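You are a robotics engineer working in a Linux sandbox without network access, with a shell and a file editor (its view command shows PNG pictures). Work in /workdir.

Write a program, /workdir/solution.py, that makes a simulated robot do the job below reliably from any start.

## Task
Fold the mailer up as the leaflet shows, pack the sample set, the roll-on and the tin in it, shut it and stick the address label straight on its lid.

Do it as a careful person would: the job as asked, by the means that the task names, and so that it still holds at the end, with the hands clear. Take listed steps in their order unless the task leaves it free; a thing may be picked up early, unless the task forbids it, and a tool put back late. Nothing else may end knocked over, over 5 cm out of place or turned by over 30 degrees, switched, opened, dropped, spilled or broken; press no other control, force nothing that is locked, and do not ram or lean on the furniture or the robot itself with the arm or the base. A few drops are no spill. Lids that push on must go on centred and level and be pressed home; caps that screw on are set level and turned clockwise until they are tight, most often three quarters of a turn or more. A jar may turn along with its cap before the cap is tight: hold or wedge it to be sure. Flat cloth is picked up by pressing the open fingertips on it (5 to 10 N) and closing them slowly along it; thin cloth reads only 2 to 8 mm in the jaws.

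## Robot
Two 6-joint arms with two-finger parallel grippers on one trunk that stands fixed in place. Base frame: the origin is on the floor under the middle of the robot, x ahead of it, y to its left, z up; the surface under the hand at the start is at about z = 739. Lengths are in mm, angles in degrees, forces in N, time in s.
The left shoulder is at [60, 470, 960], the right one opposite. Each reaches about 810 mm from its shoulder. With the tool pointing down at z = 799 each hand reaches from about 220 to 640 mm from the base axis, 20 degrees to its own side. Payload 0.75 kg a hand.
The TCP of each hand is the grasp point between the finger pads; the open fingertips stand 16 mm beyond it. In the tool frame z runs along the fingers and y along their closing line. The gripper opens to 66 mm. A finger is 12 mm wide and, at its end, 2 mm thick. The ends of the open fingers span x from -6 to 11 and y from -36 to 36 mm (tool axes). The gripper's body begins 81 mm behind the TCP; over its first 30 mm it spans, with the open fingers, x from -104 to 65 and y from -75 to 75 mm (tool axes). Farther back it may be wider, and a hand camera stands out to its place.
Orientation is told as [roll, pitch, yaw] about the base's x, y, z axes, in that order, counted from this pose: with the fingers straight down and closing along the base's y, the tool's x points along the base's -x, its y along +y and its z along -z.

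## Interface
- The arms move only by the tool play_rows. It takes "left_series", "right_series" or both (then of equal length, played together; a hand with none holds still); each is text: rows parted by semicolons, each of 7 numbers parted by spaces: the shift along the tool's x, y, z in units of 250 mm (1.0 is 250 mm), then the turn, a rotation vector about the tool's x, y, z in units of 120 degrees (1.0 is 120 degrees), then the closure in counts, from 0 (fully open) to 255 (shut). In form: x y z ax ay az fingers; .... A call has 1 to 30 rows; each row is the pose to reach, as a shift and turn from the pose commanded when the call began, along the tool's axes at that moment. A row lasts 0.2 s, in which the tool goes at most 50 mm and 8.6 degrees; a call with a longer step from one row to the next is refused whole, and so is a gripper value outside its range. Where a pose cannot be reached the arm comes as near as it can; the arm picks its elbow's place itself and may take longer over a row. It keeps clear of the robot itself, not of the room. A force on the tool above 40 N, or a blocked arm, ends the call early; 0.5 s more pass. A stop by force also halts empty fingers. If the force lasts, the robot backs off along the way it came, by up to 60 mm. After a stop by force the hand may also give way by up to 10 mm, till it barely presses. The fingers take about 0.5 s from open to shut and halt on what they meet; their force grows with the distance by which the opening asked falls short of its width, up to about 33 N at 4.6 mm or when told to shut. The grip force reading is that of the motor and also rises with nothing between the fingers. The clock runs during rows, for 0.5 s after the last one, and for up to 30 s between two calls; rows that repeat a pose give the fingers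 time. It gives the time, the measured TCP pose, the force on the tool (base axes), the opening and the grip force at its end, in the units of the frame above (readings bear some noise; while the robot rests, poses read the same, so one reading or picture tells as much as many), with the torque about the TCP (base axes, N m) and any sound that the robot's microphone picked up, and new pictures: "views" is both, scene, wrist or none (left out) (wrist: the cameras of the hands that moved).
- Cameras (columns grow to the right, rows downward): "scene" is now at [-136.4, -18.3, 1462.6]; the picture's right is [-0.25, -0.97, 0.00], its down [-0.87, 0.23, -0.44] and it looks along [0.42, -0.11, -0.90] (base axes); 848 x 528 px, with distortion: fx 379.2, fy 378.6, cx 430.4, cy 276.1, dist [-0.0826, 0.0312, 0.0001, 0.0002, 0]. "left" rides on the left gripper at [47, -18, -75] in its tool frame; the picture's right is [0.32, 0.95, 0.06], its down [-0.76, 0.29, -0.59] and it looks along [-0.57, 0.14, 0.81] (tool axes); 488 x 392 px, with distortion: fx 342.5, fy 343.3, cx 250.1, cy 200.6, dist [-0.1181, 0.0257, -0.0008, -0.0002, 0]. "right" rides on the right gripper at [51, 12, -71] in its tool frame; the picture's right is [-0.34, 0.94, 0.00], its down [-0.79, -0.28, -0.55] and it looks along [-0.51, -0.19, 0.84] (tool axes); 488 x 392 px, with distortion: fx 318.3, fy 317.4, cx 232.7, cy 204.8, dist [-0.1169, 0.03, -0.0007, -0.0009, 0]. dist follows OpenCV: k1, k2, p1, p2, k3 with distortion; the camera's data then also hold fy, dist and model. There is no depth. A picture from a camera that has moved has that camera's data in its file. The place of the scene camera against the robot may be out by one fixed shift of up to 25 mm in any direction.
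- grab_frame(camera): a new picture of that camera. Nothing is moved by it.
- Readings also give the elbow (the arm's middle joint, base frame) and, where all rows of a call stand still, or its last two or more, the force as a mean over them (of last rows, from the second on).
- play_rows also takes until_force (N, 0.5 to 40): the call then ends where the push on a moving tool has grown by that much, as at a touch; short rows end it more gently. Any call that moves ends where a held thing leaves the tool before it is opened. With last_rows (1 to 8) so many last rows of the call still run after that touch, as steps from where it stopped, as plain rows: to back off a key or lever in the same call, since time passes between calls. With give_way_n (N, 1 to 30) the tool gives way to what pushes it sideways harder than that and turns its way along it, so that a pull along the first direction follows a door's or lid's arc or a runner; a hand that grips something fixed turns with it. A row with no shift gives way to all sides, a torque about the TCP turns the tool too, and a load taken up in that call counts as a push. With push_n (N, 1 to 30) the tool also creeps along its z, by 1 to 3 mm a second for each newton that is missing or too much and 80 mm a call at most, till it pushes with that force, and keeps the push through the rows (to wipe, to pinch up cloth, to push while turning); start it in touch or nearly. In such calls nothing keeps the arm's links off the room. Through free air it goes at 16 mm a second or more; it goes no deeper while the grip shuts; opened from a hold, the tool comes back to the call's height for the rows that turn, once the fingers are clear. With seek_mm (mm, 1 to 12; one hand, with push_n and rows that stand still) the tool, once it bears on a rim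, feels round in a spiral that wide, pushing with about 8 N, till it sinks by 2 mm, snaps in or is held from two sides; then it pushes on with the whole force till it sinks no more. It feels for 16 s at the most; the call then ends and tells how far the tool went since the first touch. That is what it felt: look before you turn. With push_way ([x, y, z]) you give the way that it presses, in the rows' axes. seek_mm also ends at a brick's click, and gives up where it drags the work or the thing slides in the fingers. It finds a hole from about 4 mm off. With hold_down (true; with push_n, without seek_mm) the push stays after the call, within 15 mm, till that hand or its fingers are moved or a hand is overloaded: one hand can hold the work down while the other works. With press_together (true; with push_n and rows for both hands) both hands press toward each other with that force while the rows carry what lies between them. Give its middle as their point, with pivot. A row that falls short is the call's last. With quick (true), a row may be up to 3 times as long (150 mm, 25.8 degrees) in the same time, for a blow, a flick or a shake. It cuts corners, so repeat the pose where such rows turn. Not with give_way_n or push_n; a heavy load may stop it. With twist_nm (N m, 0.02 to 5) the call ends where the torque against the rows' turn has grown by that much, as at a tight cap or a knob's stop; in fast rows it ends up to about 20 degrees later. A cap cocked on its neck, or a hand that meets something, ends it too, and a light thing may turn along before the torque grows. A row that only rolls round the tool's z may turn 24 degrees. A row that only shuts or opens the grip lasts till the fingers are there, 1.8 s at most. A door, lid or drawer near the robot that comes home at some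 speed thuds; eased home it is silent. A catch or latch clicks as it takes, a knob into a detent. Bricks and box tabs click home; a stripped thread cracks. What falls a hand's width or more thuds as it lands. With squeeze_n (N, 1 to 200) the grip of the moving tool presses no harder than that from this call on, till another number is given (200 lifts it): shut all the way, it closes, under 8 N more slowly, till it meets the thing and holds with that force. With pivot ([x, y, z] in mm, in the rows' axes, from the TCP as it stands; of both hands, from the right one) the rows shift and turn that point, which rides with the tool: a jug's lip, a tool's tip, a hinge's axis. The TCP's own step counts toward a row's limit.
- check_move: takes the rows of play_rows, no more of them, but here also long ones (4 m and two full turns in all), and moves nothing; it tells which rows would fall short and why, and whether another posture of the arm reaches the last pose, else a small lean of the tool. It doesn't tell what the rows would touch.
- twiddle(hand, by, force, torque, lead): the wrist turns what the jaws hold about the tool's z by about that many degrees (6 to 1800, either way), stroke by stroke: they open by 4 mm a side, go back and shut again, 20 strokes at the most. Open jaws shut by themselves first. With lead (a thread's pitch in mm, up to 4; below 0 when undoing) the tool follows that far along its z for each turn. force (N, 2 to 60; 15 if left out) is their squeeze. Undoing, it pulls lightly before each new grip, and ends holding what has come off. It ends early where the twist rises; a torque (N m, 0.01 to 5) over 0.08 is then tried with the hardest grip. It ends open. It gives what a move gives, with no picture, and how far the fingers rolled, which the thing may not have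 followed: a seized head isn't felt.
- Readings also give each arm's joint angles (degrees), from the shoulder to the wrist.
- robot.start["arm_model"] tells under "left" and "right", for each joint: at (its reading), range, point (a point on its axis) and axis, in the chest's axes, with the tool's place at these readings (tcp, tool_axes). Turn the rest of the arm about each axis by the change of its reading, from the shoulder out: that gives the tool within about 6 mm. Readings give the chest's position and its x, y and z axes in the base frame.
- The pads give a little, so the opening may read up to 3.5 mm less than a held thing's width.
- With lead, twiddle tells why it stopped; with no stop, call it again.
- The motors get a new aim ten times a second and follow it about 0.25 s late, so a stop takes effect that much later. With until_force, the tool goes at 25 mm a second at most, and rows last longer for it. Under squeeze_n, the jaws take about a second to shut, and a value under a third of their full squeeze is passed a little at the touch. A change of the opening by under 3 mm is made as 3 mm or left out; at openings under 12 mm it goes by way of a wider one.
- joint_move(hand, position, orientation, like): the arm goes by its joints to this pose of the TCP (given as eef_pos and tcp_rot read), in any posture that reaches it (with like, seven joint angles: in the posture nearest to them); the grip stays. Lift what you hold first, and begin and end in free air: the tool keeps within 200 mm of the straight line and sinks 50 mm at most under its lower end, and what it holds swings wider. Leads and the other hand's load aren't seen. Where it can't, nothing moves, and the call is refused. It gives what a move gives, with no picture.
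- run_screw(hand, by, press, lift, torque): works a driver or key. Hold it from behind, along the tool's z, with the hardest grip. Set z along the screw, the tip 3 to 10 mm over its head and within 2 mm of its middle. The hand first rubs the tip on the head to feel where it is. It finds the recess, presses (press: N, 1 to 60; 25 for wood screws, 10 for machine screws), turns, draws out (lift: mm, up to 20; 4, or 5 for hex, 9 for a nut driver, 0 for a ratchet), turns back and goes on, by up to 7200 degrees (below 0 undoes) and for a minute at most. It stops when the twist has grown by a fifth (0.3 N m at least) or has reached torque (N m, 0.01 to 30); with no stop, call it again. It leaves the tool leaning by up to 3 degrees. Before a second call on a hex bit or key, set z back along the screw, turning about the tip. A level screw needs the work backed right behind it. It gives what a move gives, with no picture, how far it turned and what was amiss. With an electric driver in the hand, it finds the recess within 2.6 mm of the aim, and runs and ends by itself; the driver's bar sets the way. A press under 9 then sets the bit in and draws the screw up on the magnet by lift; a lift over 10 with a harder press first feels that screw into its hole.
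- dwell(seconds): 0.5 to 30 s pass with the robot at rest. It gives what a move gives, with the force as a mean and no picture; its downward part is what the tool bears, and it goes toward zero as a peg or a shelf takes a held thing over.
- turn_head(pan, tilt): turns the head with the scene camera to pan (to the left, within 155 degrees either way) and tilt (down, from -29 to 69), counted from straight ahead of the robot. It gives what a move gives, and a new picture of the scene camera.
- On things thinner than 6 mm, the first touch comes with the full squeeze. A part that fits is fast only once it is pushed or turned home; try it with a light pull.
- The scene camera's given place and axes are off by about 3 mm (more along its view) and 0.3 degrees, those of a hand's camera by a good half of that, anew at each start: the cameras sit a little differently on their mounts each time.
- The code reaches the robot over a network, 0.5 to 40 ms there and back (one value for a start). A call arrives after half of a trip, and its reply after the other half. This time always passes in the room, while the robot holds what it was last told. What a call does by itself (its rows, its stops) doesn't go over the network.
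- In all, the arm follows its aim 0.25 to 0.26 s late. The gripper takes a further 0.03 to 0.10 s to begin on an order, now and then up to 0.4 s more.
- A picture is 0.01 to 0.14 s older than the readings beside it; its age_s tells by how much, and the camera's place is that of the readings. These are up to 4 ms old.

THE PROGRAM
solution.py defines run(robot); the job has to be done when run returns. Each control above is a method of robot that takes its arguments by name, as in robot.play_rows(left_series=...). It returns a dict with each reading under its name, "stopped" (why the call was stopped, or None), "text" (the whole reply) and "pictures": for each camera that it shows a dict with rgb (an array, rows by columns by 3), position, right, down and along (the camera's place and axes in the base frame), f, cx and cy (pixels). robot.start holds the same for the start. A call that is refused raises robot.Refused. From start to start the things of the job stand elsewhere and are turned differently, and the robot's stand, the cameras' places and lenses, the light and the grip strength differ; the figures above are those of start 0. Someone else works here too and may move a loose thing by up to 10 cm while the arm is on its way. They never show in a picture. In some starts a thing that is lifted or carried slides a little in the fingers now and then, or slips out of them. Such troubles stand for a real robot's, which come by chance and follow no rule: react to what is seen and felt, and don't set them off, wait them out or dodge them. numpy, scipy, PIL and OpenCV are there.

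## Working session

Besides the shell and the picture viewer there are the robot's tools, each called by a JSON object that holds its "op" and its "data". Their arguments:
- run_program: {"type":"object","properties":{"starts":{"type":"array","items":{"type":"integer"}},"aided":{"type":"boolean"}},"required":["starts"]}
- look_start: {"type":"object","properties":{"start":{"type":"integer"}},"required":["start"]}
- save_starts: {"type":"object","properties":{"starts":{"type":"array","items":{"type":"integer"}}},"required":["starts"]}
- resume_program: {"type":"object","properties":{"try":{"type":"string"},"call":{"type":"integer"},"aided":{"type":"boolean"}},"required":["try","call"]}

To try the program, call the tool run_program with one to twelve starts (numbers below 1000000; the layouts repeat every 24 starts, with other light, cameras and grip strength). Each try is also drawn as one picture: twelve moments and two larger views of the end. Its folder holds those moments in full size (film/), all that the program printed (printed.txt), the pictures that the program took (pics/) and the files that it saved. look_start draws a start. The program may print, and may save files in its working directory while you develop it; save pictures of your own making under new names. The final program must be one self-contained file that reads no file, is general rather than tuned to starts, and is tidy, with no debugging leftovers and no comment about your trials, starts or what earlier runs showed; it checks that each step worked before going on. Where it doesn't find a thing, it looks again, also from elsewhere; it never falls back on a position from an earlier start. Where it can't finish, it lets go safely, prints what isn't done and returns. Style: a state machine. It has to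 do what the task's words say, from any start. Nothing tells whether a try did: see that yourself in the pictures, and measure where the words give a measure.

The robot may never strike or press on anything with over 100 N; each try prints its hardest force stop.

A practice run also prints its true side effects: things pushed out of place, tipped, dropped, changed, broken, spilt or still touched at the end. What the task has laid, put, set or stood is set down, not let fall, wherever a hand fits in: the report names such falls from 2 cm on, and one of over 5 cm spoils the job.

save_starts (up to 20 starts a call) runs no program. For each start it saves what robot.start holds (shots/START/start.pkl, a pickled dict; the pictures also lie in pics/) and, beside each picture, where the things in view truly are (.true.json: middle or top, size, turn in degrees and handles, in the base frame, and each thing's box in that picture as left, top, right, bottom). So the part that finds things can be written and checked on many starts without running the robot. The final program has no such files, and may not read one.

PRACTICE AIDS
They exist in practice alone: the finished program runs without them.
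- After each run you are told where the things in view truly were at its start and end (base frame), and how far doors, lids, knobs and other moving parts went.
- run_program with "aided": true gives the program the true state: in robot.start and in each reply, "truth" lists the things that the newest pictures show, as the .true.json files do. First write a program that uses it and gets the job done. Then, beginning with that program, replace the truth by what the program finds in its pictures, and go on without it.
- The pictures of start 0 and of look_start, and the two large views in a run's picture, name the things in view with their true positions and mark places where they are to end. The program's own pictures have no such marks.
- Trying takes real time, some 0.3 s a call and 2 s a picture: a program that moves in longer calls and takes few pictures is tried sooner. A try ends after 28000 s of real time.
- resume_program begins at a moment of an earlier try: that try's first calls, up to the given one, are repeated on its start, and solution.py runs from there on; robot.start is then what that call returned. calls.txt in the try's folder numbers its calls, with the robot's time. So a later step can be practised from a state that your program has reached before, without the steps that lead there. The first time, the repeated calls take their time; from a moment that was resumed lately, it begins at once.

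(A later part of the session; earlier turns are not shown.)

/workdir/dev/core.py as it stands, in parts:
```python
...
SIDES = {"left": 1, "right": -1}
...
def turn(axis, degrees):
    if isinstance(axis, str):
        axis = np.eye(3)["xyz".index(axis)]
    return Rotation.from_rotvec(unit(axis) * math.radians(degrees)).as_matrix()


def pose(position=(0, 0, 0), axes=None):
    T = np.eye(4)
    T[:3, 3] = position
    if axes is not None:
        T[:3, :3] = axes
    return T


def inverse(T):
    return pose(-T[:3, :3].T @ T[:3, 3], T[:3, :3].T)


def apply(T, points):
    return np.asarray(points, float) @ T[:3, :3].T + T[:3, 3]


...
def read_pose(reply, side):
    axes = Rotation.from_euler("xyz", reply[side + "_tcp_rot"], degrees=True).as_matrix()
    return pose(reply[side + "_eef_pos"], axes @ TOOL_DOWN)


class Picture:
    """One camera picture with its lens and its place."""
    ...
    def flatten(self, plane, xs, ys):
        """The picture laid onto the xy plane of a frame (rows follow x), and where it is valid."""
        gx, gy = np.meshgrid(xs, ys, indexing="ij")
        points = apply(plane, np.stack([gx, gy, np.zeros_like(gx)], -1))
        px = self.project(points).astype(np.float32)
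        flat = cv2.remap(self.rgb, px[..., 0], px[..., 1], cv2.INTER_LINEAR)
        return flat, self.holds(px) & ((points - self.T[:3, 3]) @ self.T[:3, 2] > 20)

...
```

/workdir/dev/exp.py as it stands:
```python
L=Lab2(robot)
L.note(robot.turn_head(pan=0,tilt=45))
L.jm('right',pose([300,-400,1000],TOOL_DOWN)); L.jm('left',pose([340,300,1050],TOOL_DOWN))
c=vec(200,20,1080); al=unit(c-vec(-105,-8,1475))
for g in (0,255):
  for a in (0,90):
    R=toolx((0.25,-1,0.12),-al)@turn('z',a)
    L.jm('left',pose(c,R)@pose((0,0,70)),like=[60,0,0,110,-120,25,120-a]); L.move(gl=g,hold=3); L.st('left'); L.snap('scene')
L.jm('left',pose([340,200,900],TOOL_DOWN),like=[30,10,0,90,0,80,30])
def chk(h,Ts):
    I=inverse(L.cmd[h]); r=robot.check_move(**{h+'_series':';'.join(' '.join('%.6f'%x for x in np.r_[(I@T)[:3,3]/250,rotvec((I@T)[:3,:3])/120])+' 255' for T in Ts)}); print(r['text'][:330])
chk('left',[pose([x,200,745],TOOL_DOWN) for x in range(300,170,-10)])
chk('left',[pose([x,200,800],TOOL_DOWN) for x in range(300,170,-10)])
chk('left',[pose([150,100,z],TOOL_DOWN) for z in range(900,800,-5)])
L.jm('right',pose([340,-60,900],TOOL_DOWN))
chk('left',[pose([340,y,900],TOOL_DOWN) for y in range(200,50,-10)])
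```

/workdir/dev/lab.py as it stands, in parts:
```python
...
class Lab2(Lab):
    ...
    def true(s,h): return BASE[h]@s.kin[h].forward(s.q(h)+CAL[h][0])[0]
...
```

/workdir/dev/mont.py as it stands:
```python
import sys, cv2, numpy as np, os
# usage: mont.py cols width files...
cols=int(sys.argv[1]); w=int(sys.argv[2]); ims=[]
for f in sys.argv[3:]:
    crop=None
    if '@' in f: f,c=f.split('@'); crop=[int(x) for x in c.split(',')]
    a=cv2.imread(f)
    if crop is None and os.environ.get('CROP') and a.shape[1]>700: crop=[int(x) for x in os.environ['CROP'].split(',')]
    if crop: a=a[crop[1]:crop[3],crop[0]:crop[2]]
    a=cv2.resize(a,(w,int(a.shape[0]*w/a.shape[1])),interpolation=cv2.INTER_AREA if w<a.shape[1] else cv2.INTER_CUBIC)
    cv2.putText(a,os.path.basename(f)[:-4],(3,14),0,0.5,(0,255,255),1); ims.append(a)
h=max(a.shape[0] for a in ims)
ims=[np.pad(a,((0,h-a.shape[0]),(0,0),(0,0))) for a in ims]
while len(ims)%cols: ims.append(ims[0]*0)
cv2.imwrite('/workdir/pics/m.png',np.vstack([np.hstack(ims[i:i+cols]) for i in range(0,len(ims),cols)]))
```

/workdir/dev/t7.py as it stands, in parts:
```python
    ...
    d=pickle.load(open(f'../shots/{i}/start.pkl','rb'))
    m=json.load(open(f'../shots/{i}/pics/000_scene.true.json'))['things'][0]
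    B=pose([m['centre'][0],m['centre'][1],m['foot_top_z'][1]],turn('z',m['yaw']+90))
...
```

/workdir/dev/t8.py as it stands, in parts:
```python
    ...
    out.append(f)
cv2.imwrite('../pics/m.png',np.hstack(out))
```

```bash
cd /workdir; python3 dev/mont.py 2 700 runs/011_start0/k_001_scene.png@280,130,600,400 runs/011_start0/k_002_scene.png@280,130,600,400 runs/011_start0/k_003_scene.png@280,130,600,400 runs/011_start0/k_004_scene.png@280,130,600,400; cat runs/009_start0/exp.py; cat runs/009_start0/out.txt | cut -c1-200 | head -80
```

```text
L=Lab2(robot)
L.note(robot.turn_head(pan=0,tilt=55))
B=B0; Bv=lambda *a:B[:3,:3]@vec(*a)
L.jm('right',pose([340,-200,1000],TOOL_DOWN)); L.jm('left',pose([340,300,1000],TOOL_DOWN))
def P(u,v,z,R,off=(0,0,16)): return B@pose((u,v,z),R)@pose(-vec(*off))
Rr=tool((0,.35,-1),(1,0,0))
L.go(right=P(20,-70,100,Rr),gr=255); L.go(right=P(20,-70,12,Rr)); L.land('right'); L.by('right',(0,0,0),Fr=(0,0,-15)); print(L.tip('right',B))
o=(2,33,16)
Rl=turn('x',-12)@TOOL_DOWN
L.go(left=[P(0,251,80,Rl,o),P(0,251,6,Rl,o)]); L.land('left'); print(L.tip('left',B,o)); L.snap('left')
for i in range(5):
    L.by('left',Bv(0,-2,0),Fl=Bv(0,-2,-1)); print(L.tip('left',B,o))
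L.snap('left')
for v,z,t in ((241,4,12),(241,8,12),(241,14,12),(239,20,16),(236,28,22),(228,42,34),(215,52,45),(200,60,50)):
    L.go(left=P(0,v,z,turn('x',-t)@TOOL_DOWN,o),Fl=Bv(0,-2,0),speed=30); print(L.tip('left',B,o)); L.snap('left'); L.ang()
Rl=turn('x',-50)@TOOL_DOWN
L.go(left=[P(0,235,25,Rl,o),P(0,258,5,Rl,o)],speed=40); L.snap('left'); L.ang(); L.note(robot.dwell(seconds=3)); L.ang()
def crank(a,r): return (98+r*math.cos(math.radians(a)),1.5+r*math.sin(math.radians(a)))
L.go(left=[P(0,258,2,Rl,o),P(0,225,3,Rl,o)],speed=40); L.snap('left'); L.ang()
L.go(left=[P(0,258,3,Rl,o),P(0,258,40,Rl,o)],speed=60)
Rl=turn('x',-45)@TOOL_DOWN
L.go(left=P(0,258,50,Rl),gl=255,hold=3)
L.go(left=[P(0,256,3,Rl),P(0,220,3,Rl),P(0,160,15,Rl)],speed=60); L.snap('scene'); L.ang()
for A,hold in ((60,0),(90,0),(90,6),(120,0),(140,0)):
    L.go(left=[P(0,*crank(a,55),Rl)@pose() for a in range(20,A+1,10)],speed=80); print(A,L.tip('left',B)); L.snap('scene'); L.ang()
    if hold: L.note(robot.dwell(seconds=hold))
    L.go(left=[P(0,*crank(a,55),Rl)@pose() for a in range(A-20,20,-20)]+[P(0,160,10,Rl),P(0,220,5,Rl)]); L.snap('scene'); L.ang(); L.note(robot.dwell(seconds=3)); L.ang()
L.note(robot.dwell(seconds=20)); L.ang()
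L.by('right',(0,0,100))
r tip [ 20.4 -68.7   2.8] err [ 0.4  1.3 -0.6] F [ 3.  4. 15.]
l tip [ -0.9 251.2  -0.1] err [-0.9  0.2  0. ] F [-8.  4. 11.]
l tip [ -0.8 250.8  -0.2] err [-0.8  1.8 -0. ] F [-7.  8.  7.]
l tip [  0.5 248.3   0.1] err [0.5 1.3 0.2] F [-6.  5.  2.]
l tip [  0.7 246.6  -0.2] err [ 0.7  1.6 -0.1] F [-4.  6. 10.]
l tip [  0.8 246.6  -0.2] err [ 0.8  3.6 -0. ] F [-6.  7.  8.]
l tip [  1.2 245.7  -0. ] err [1.2 4.7 0.1] F [-8. 10.  7.]
l tip [ -0.1 245.3   2.9] err [-0.1  4.3 -1.1] F [-1.  6. -4.]
t 23.1 [309.0, -63.0, 741.0] -104.0 0 low:1
l tip [ -0.3 245.1   6.9] err [-0.3  4.1 -1.1] F [ 1.  6. -4.]
t 23.8 [309.0, -63.0, 741.0] -104.0 0 lwt:1 low:2
l tip [  1.3 244.4  14. ] err [ 1.3  3.4 -0. ] F [ 1.  5. -3.]
t 24.5 [310.0, -63.0, 741.0] -104.0 0 liw:3 lwt:3 low:2
l tip [  1.7 243.5  19.5] err [ 1.7  4.5 -0.5] F [ 6. -0. -3.]
t 25.6 [310.0, -63.0, 741.0] -104.0 0 liw:4 lwt:4 low:4
l tip [  1.8 241.6  26.8] err [ 1.8  5.6 -1.2] F [ 4.  2. -2.]
t 26.5 [310.0, -63.0, 741.0] -104.0 0 liw:7 lwt:7 low:4
l tip [  1.8 234.3  41.3] err [ 1.8  6.3 -0.7] F [ 5.  3. -0.]
t 27.9 [310.0, -63.0, 741.0] -104.0 0 liw:15 lwt:15 low:2
l tip [  2.9 223.9  52.3] err [2.9 8.9 0.3] F [-1.  9.  9.]
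t 29.0 [310.0, -64.0, 741.0] -104.0 0 liw:28 lwt:18
l tip [  3.2 205.1  64.9] err [3.2 5.1 4.9] F [-5.  9. 12.]
t 30.3 [310.0, -64.0, 741.0] -104.0 0 liw:55 lwt:10
t 33.1 [310.0, -65.0, 741.0] -105.0 0 liw:23 lwt:3
t 36.6 [310.0, -65.0, 741.0] -105.0 0 liw:23 lwt:3
t 38.4 [310.0, -65.0, 741.0] -105.0 0 liw:23 lwt:3
t 44.9 [311.0, -65.0, 741.0] -105.0 0 liw:50 lwt:13 low:8
60 l tip [ 18.1 143.6  61. ] err [18.1 18.1 11.8] F [-7. 15. 12.]
t 46.5 [315.0, -69.0, 741.0] -108.0 0 liw:29 lwt:5 low:52
t 48.1 [314.0, -69.0, 741.0] -108.0 0 liw:28 lwt:6 low:22
t 51.6 [314.0, -69.0, 741.0] -108.0 0 liw:28 lwt:6 low:22
90 l tip [  1.8 102.   54.9] err [ 1.8  4.  -1.6] F [-5.  5.  2.]
t 54.5 [314.0, -69.0, 741.0] -108.0 0 liw:29 lwt:6 low:85
t 56.3 [314.0, -69.0, 741.0] -108.0 0 liw:29 lwt:6 low:36
t 59.8 [314.0, -69.0, 741.0] -108.0 0 liw:29 lwt:6 low:36
90 l tip [  2.8 101.4  54.5] err [ 2.8  3.4 -2. ] F [-5.  4.  1.]
t 62.8 [314.0, -69.0, 741.0] -108.0 0 liw:29 lwt:6 low:86
t 71.0 [314.0, -69.0, 741.0] -108.0 0 liw:28 lwt:6 low:47
t 74.6 [314.0, -69.0, 741.0] -108.0 0 liw:28 lwt:6 low:47
120 l tip [ 3.5 72.8 49.1] err [ 3.5  2.3 -0. ] F [-4.  5.  3.]
t 78.1 [314.0, -69.0, 741.0] -108.0 0 liw:28 lwt:6 low:117
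t 80.3 [314.0, -69.0, 741.0] -108.0 0 liw:28 lwt:6 low:55
t 83.8 [314.0, -69.0, 741.0] -108.0 0 liw:28 lwt:6 low:55
140 l tip [ 2.1 57.  37.1] err [2.1 1.1 0.2] F [-5.  6.  4.]
t 87.7 [314.0, -69.0, 741.0] -108.0 0 liw:28 lwt:6 low:138
t 90.1 [314.0, -69.0, 741.0] -108.0 0 liw:28 lwt:6 low:68
t 93.6 [314.0, -69.0, 741.0] -108.0 0 liw:28 lwt:6 low:68
t 114.2 [314.0, -69.0, 741.0] -108.0 0 liw:28 lwt:6 low:68
```

View /workdir/pics/m.png

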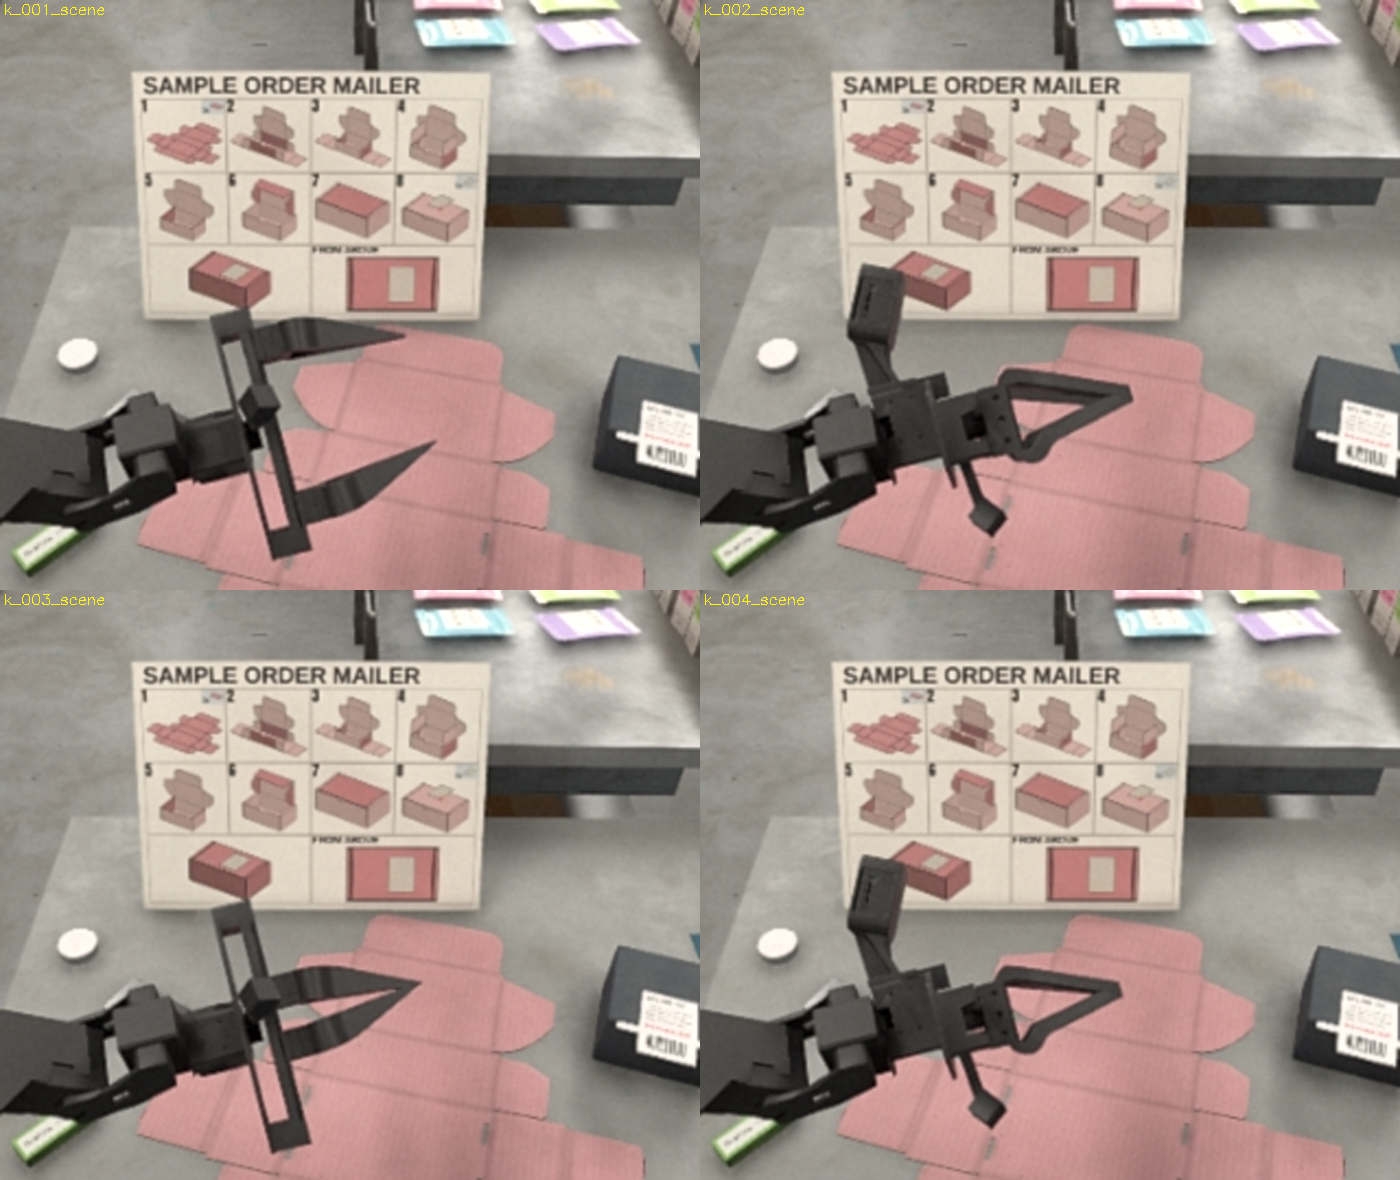

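```bash
cd /workdir; python3 -c "
import mujoco; print(mujoco.__version__)"
for g in osmesa egl; do MUJOCO_GL=$g timeout 60 python3 -c "
import mujoco
m=mujoco.MjModel.from_xml_string('<mujoco><worldbody><geom size=\"1\"/></worldbody></mujoco>'); r=mujoco.Renderer(m,100,100); print('ok')" 2>&1 | tail -1; done
cd dev; python3 - <<'E'
from core import *
import pickle,json,glob
np.set_printoptions(suppress=True,precision=1,linewidth=200)
for i in range(12):
    s=pickle.load(open(f'../shots/{i}/start.pkl','rb'))
    T={}
    for f in glob.glob(f'../shots/{i}/pics/*.true.json'):
        d=json.load(open(f))
        for t in (d if isinstance(d,list) else d.get('things',d)): T[t['name']]=t
    o=[(inverse(read_pose(s,h))@Picture(s['pictures'][h]).T)[:3,3].round() for h in SIDES]
    m=T['mailer']; B=pose(m['centre'],turn('z',m['yaw']+90))
    print(i,o[0],o[1],m['centre'],m['yaw']+90,[ (n[:3],[int(x) for x in T[n]['centre'][:2]],apply(inverse(B),T[n]['centre'])[:2].astype(int).tolist()) for n in ('sample set','roll-on','tin','label feeder') if n in T])
print(s['arm_model']['left']); print([ (k,v) for k,v in T.items() if 'mailer' not in k])
E
```

```text
3.10.0
AttributeError: 'NoneType' object has no attribute 'glGetError'
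AttributeError: 'NoneType' object has no attribute 'eglQueryString'
0 [ 47. -18. -75.] [ 50.  11. -72.] [309.0, -64.0, 741.0] -14.0 [('sam', [464, 198], [87, 291]), ('rol', [317, 266], [-72, 322]), ('tin', [563, 298], [158, 412])]
1 [ 53. -12. -73.] [ 47.   6. -72.] [313.0, -30.0, 736.0] -2.0 [('sam', [516, 222], [194, 258]), ('rol', [388, 293], [63, 325]), ('tin', [230, 226], [-91, 252])]
2 [ 50.  -9. -75.] [ 49.   7. -74.] [315.0, -145.0, 733.0] -15.0 [('sam', [534, 1], [173, 197]), ('rol', [581, 124], [187, 328]), ('tin', [327, 152], [-65, 289])]
3 [ 58. -11. -75.] [ 51.  17. -74.] [299.0, -94.0, 739.0] -20.0 [('sam', [258, 148], [-121, 213]), ('rol', [559, 128], [168, 297]), ('tin', [407, 166], [12, 281])]
4 [ 51. -18. -74.] [ 48.  16. -73.] [293.0, -57.0, 733.0] 13.0 [('sam', [572, 235], [337, 221]), ('rol', [450, 205], [211, 219]), ('tin', [287, 223], [57, 274])]
5 [ 53. -17. -71.] [ 49.  11. -72.] [307.0, 11.0, 747.0] 30.0 [('sam', [546, 281], [341, 114]), ('rol', [366, 305], [198, 225]), ('tin', [291, 273], [117, 234])]
6 [ 53.  -9. -71.] [ 48.  12. -72.] [319.0, -123.0, 739.0] -3.0 [('sam', [458, 139], [125, 268]), ('rol', [575, 141], [241, 277]), ('tin', [327, 273], [-12, 395])]
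7 [ 47.  -9. -73.] [ 55.  16. -76.] [302.0, -187.0, 735.0] 21.0 [('sam', [472, 148], [278, 251]), ('rol', [600, 120], [388, 179]), ('tin', [365, 51], [144, 199])]
8 [ 56.  -9. -75.] [ 51.  16. -75.] [284.0, -26.0, 748.0] -4.0 [('sam', [412, 245], [108, 279]), ('rol', [555, 265], [250, 309]), ('tin', [284, 275], [-20, 300])]
9 [ 47.  -9. -71.] [ 47.  12. -74.] [262.0, -52.0, 732.0] -36.0 [('sam', [572, 109], [156, 312]), ('rol', [447, 184], [10, 299]), ('tin', [259, 183], [-140, 188])]
10 [ 48. -16. -74.] [ 55.  10. -75.] [261.0, -97.0, 733.0] 15.0 [('sam', [447, 176], [250, 215]), ('rol', [577, 78], [350, 87]), ('tin', [378, 246], [201, 301])]
11 [ 53. -14. -73.] [ 47.  11. -74.] [297.0, -207.0, 741.0] 22.0 [('sam', [500, 32], [277, 145]), ('rol', [367, 103], [181, 261]), ('tin', [517, 150], [337, 248])]
{'at': [61.63, 24.92, 0.0, 57.51, 0.13, 99.08, 61.46], 'range': [[-175.0, 175.0], [-104.0, 70.0], [0.0, 0.0], [2.0, 178.0], [-175.0, 175.0], [-105.0, 126.0], [-175.0, 175.0]], 'point': [[60.0, 470.0, -48.0], [60.0, 470.0, 0.0], [60.0, 470.0, 0.0], [145.7, 311.3, 247.0], [239.9, 136.8, 273.4], [287.0, 49.6, 286.5], [285.5, 51.9, 181.8]], 'axis': [[0.0, 0.0, -1.0], [0.8799, 0.4751, 0.0], [0.0, 0.0, 0.0], [0.8799, 0.4751, 0.0], [-0.471, 0.8722, -0.1318], [0.8801, 0.4749, -0.0022], [0.0144, -0.0221, 0.9997]], 'slides': [False, False, False, False, False, False, False], 'tcp': [284.2, 54.0, 86.9], 'tool_axes': [[-0.9999, 0.0024, 0.0137], [0.0027, 0.9998, 0.0221], [-0.0136, 0.0221, -0.9997]]}
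[('sample set', {'name': 'sample set', 'centre': [500.0, 32.0, 748.0], 'size': [85.0, 52.0, 16.0], 'yaw': -92.0, 'tilt': 0, 'foot_top_z': [740.0, 756.0], 'box': [147, 158, 212, 209]}), ('roll-on', {'name': 'roll-on', 'centre': [367.0, 103.0, 748.0], 'size': [90.0, 30.0, 16.0], 'yaw': -45.0, 'tilt': 0, 'foot_top_z': [740.0, 756.0], 'box': [222, 98, 294, 147]}), ('tin', {'name': 'tin', 'centre': [517.0, 150.0, 748.0], 'size': [49.0, 49.0, 17.0], 'yaw': 43.0, 'tilt': 0, 'foot_top_z': [740.0, 756.0], 'box': [233, 201, 264, 231]}), ('address label', {'name': 'address label', 'centre': [570.0, -426.0, 815.0], 'size': [56.0, 80.0, 0.0], 'yaw': -94.0, 'tilt': 0, 'foot_top_z': [814.0, 815.0]})]
```

```bash
cd /workdir/dev; python3 - <<'E'
from core import *
import pickle,json,glob
ims=[]
for i in range(12):
    s=pickle.load(open(f'../shots/{i}/start.pkl','rb'))
    d=json.load(open(f'../shots/{i}/pics/000_scene.true.json')); T={t['name']:t for t in (d if isinstance(d,list) else d.get('things',d))}
    p=Picture(s['pictures']['scene']); p.T[:3,3]+=(7,-8,-14)
    z=T['mailer']['foot_top_z'][0] if 'mailer' in T else 739
    f,ok=p.flatten(pose((0,0,z)),np.arange(800,150,-2.5),np.arange(500,-650,-2.5)); f[~ok]=0; f=f[...,::-1].copy()
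    for y in (400,200,0,-200,-400): cv2.line(f,(int((500-y)/2.5),0),(int((500-y)/2.5),8),(0,255,255)); cv2.putText(f,str(y),(int((500-y)/2.5),18),0,.35,(0,255,255))
    for x in (200,400,600):
        for y in (400,200,0,-200,-400): cv2.circle(f,(int((500-y)/2.5),int((800-x)/2.5)),2,(0,255,255),-1)
    cv2.putText(f,str(i),(3,40),0,.6,(0,255,0)); ims.append(f)
cv2.imwrite('../pics/m.png',np.vstack([np.hstack(ims[i:i+3]) for i in range(0,12,3)]))
E
```

```text
(no output)
```

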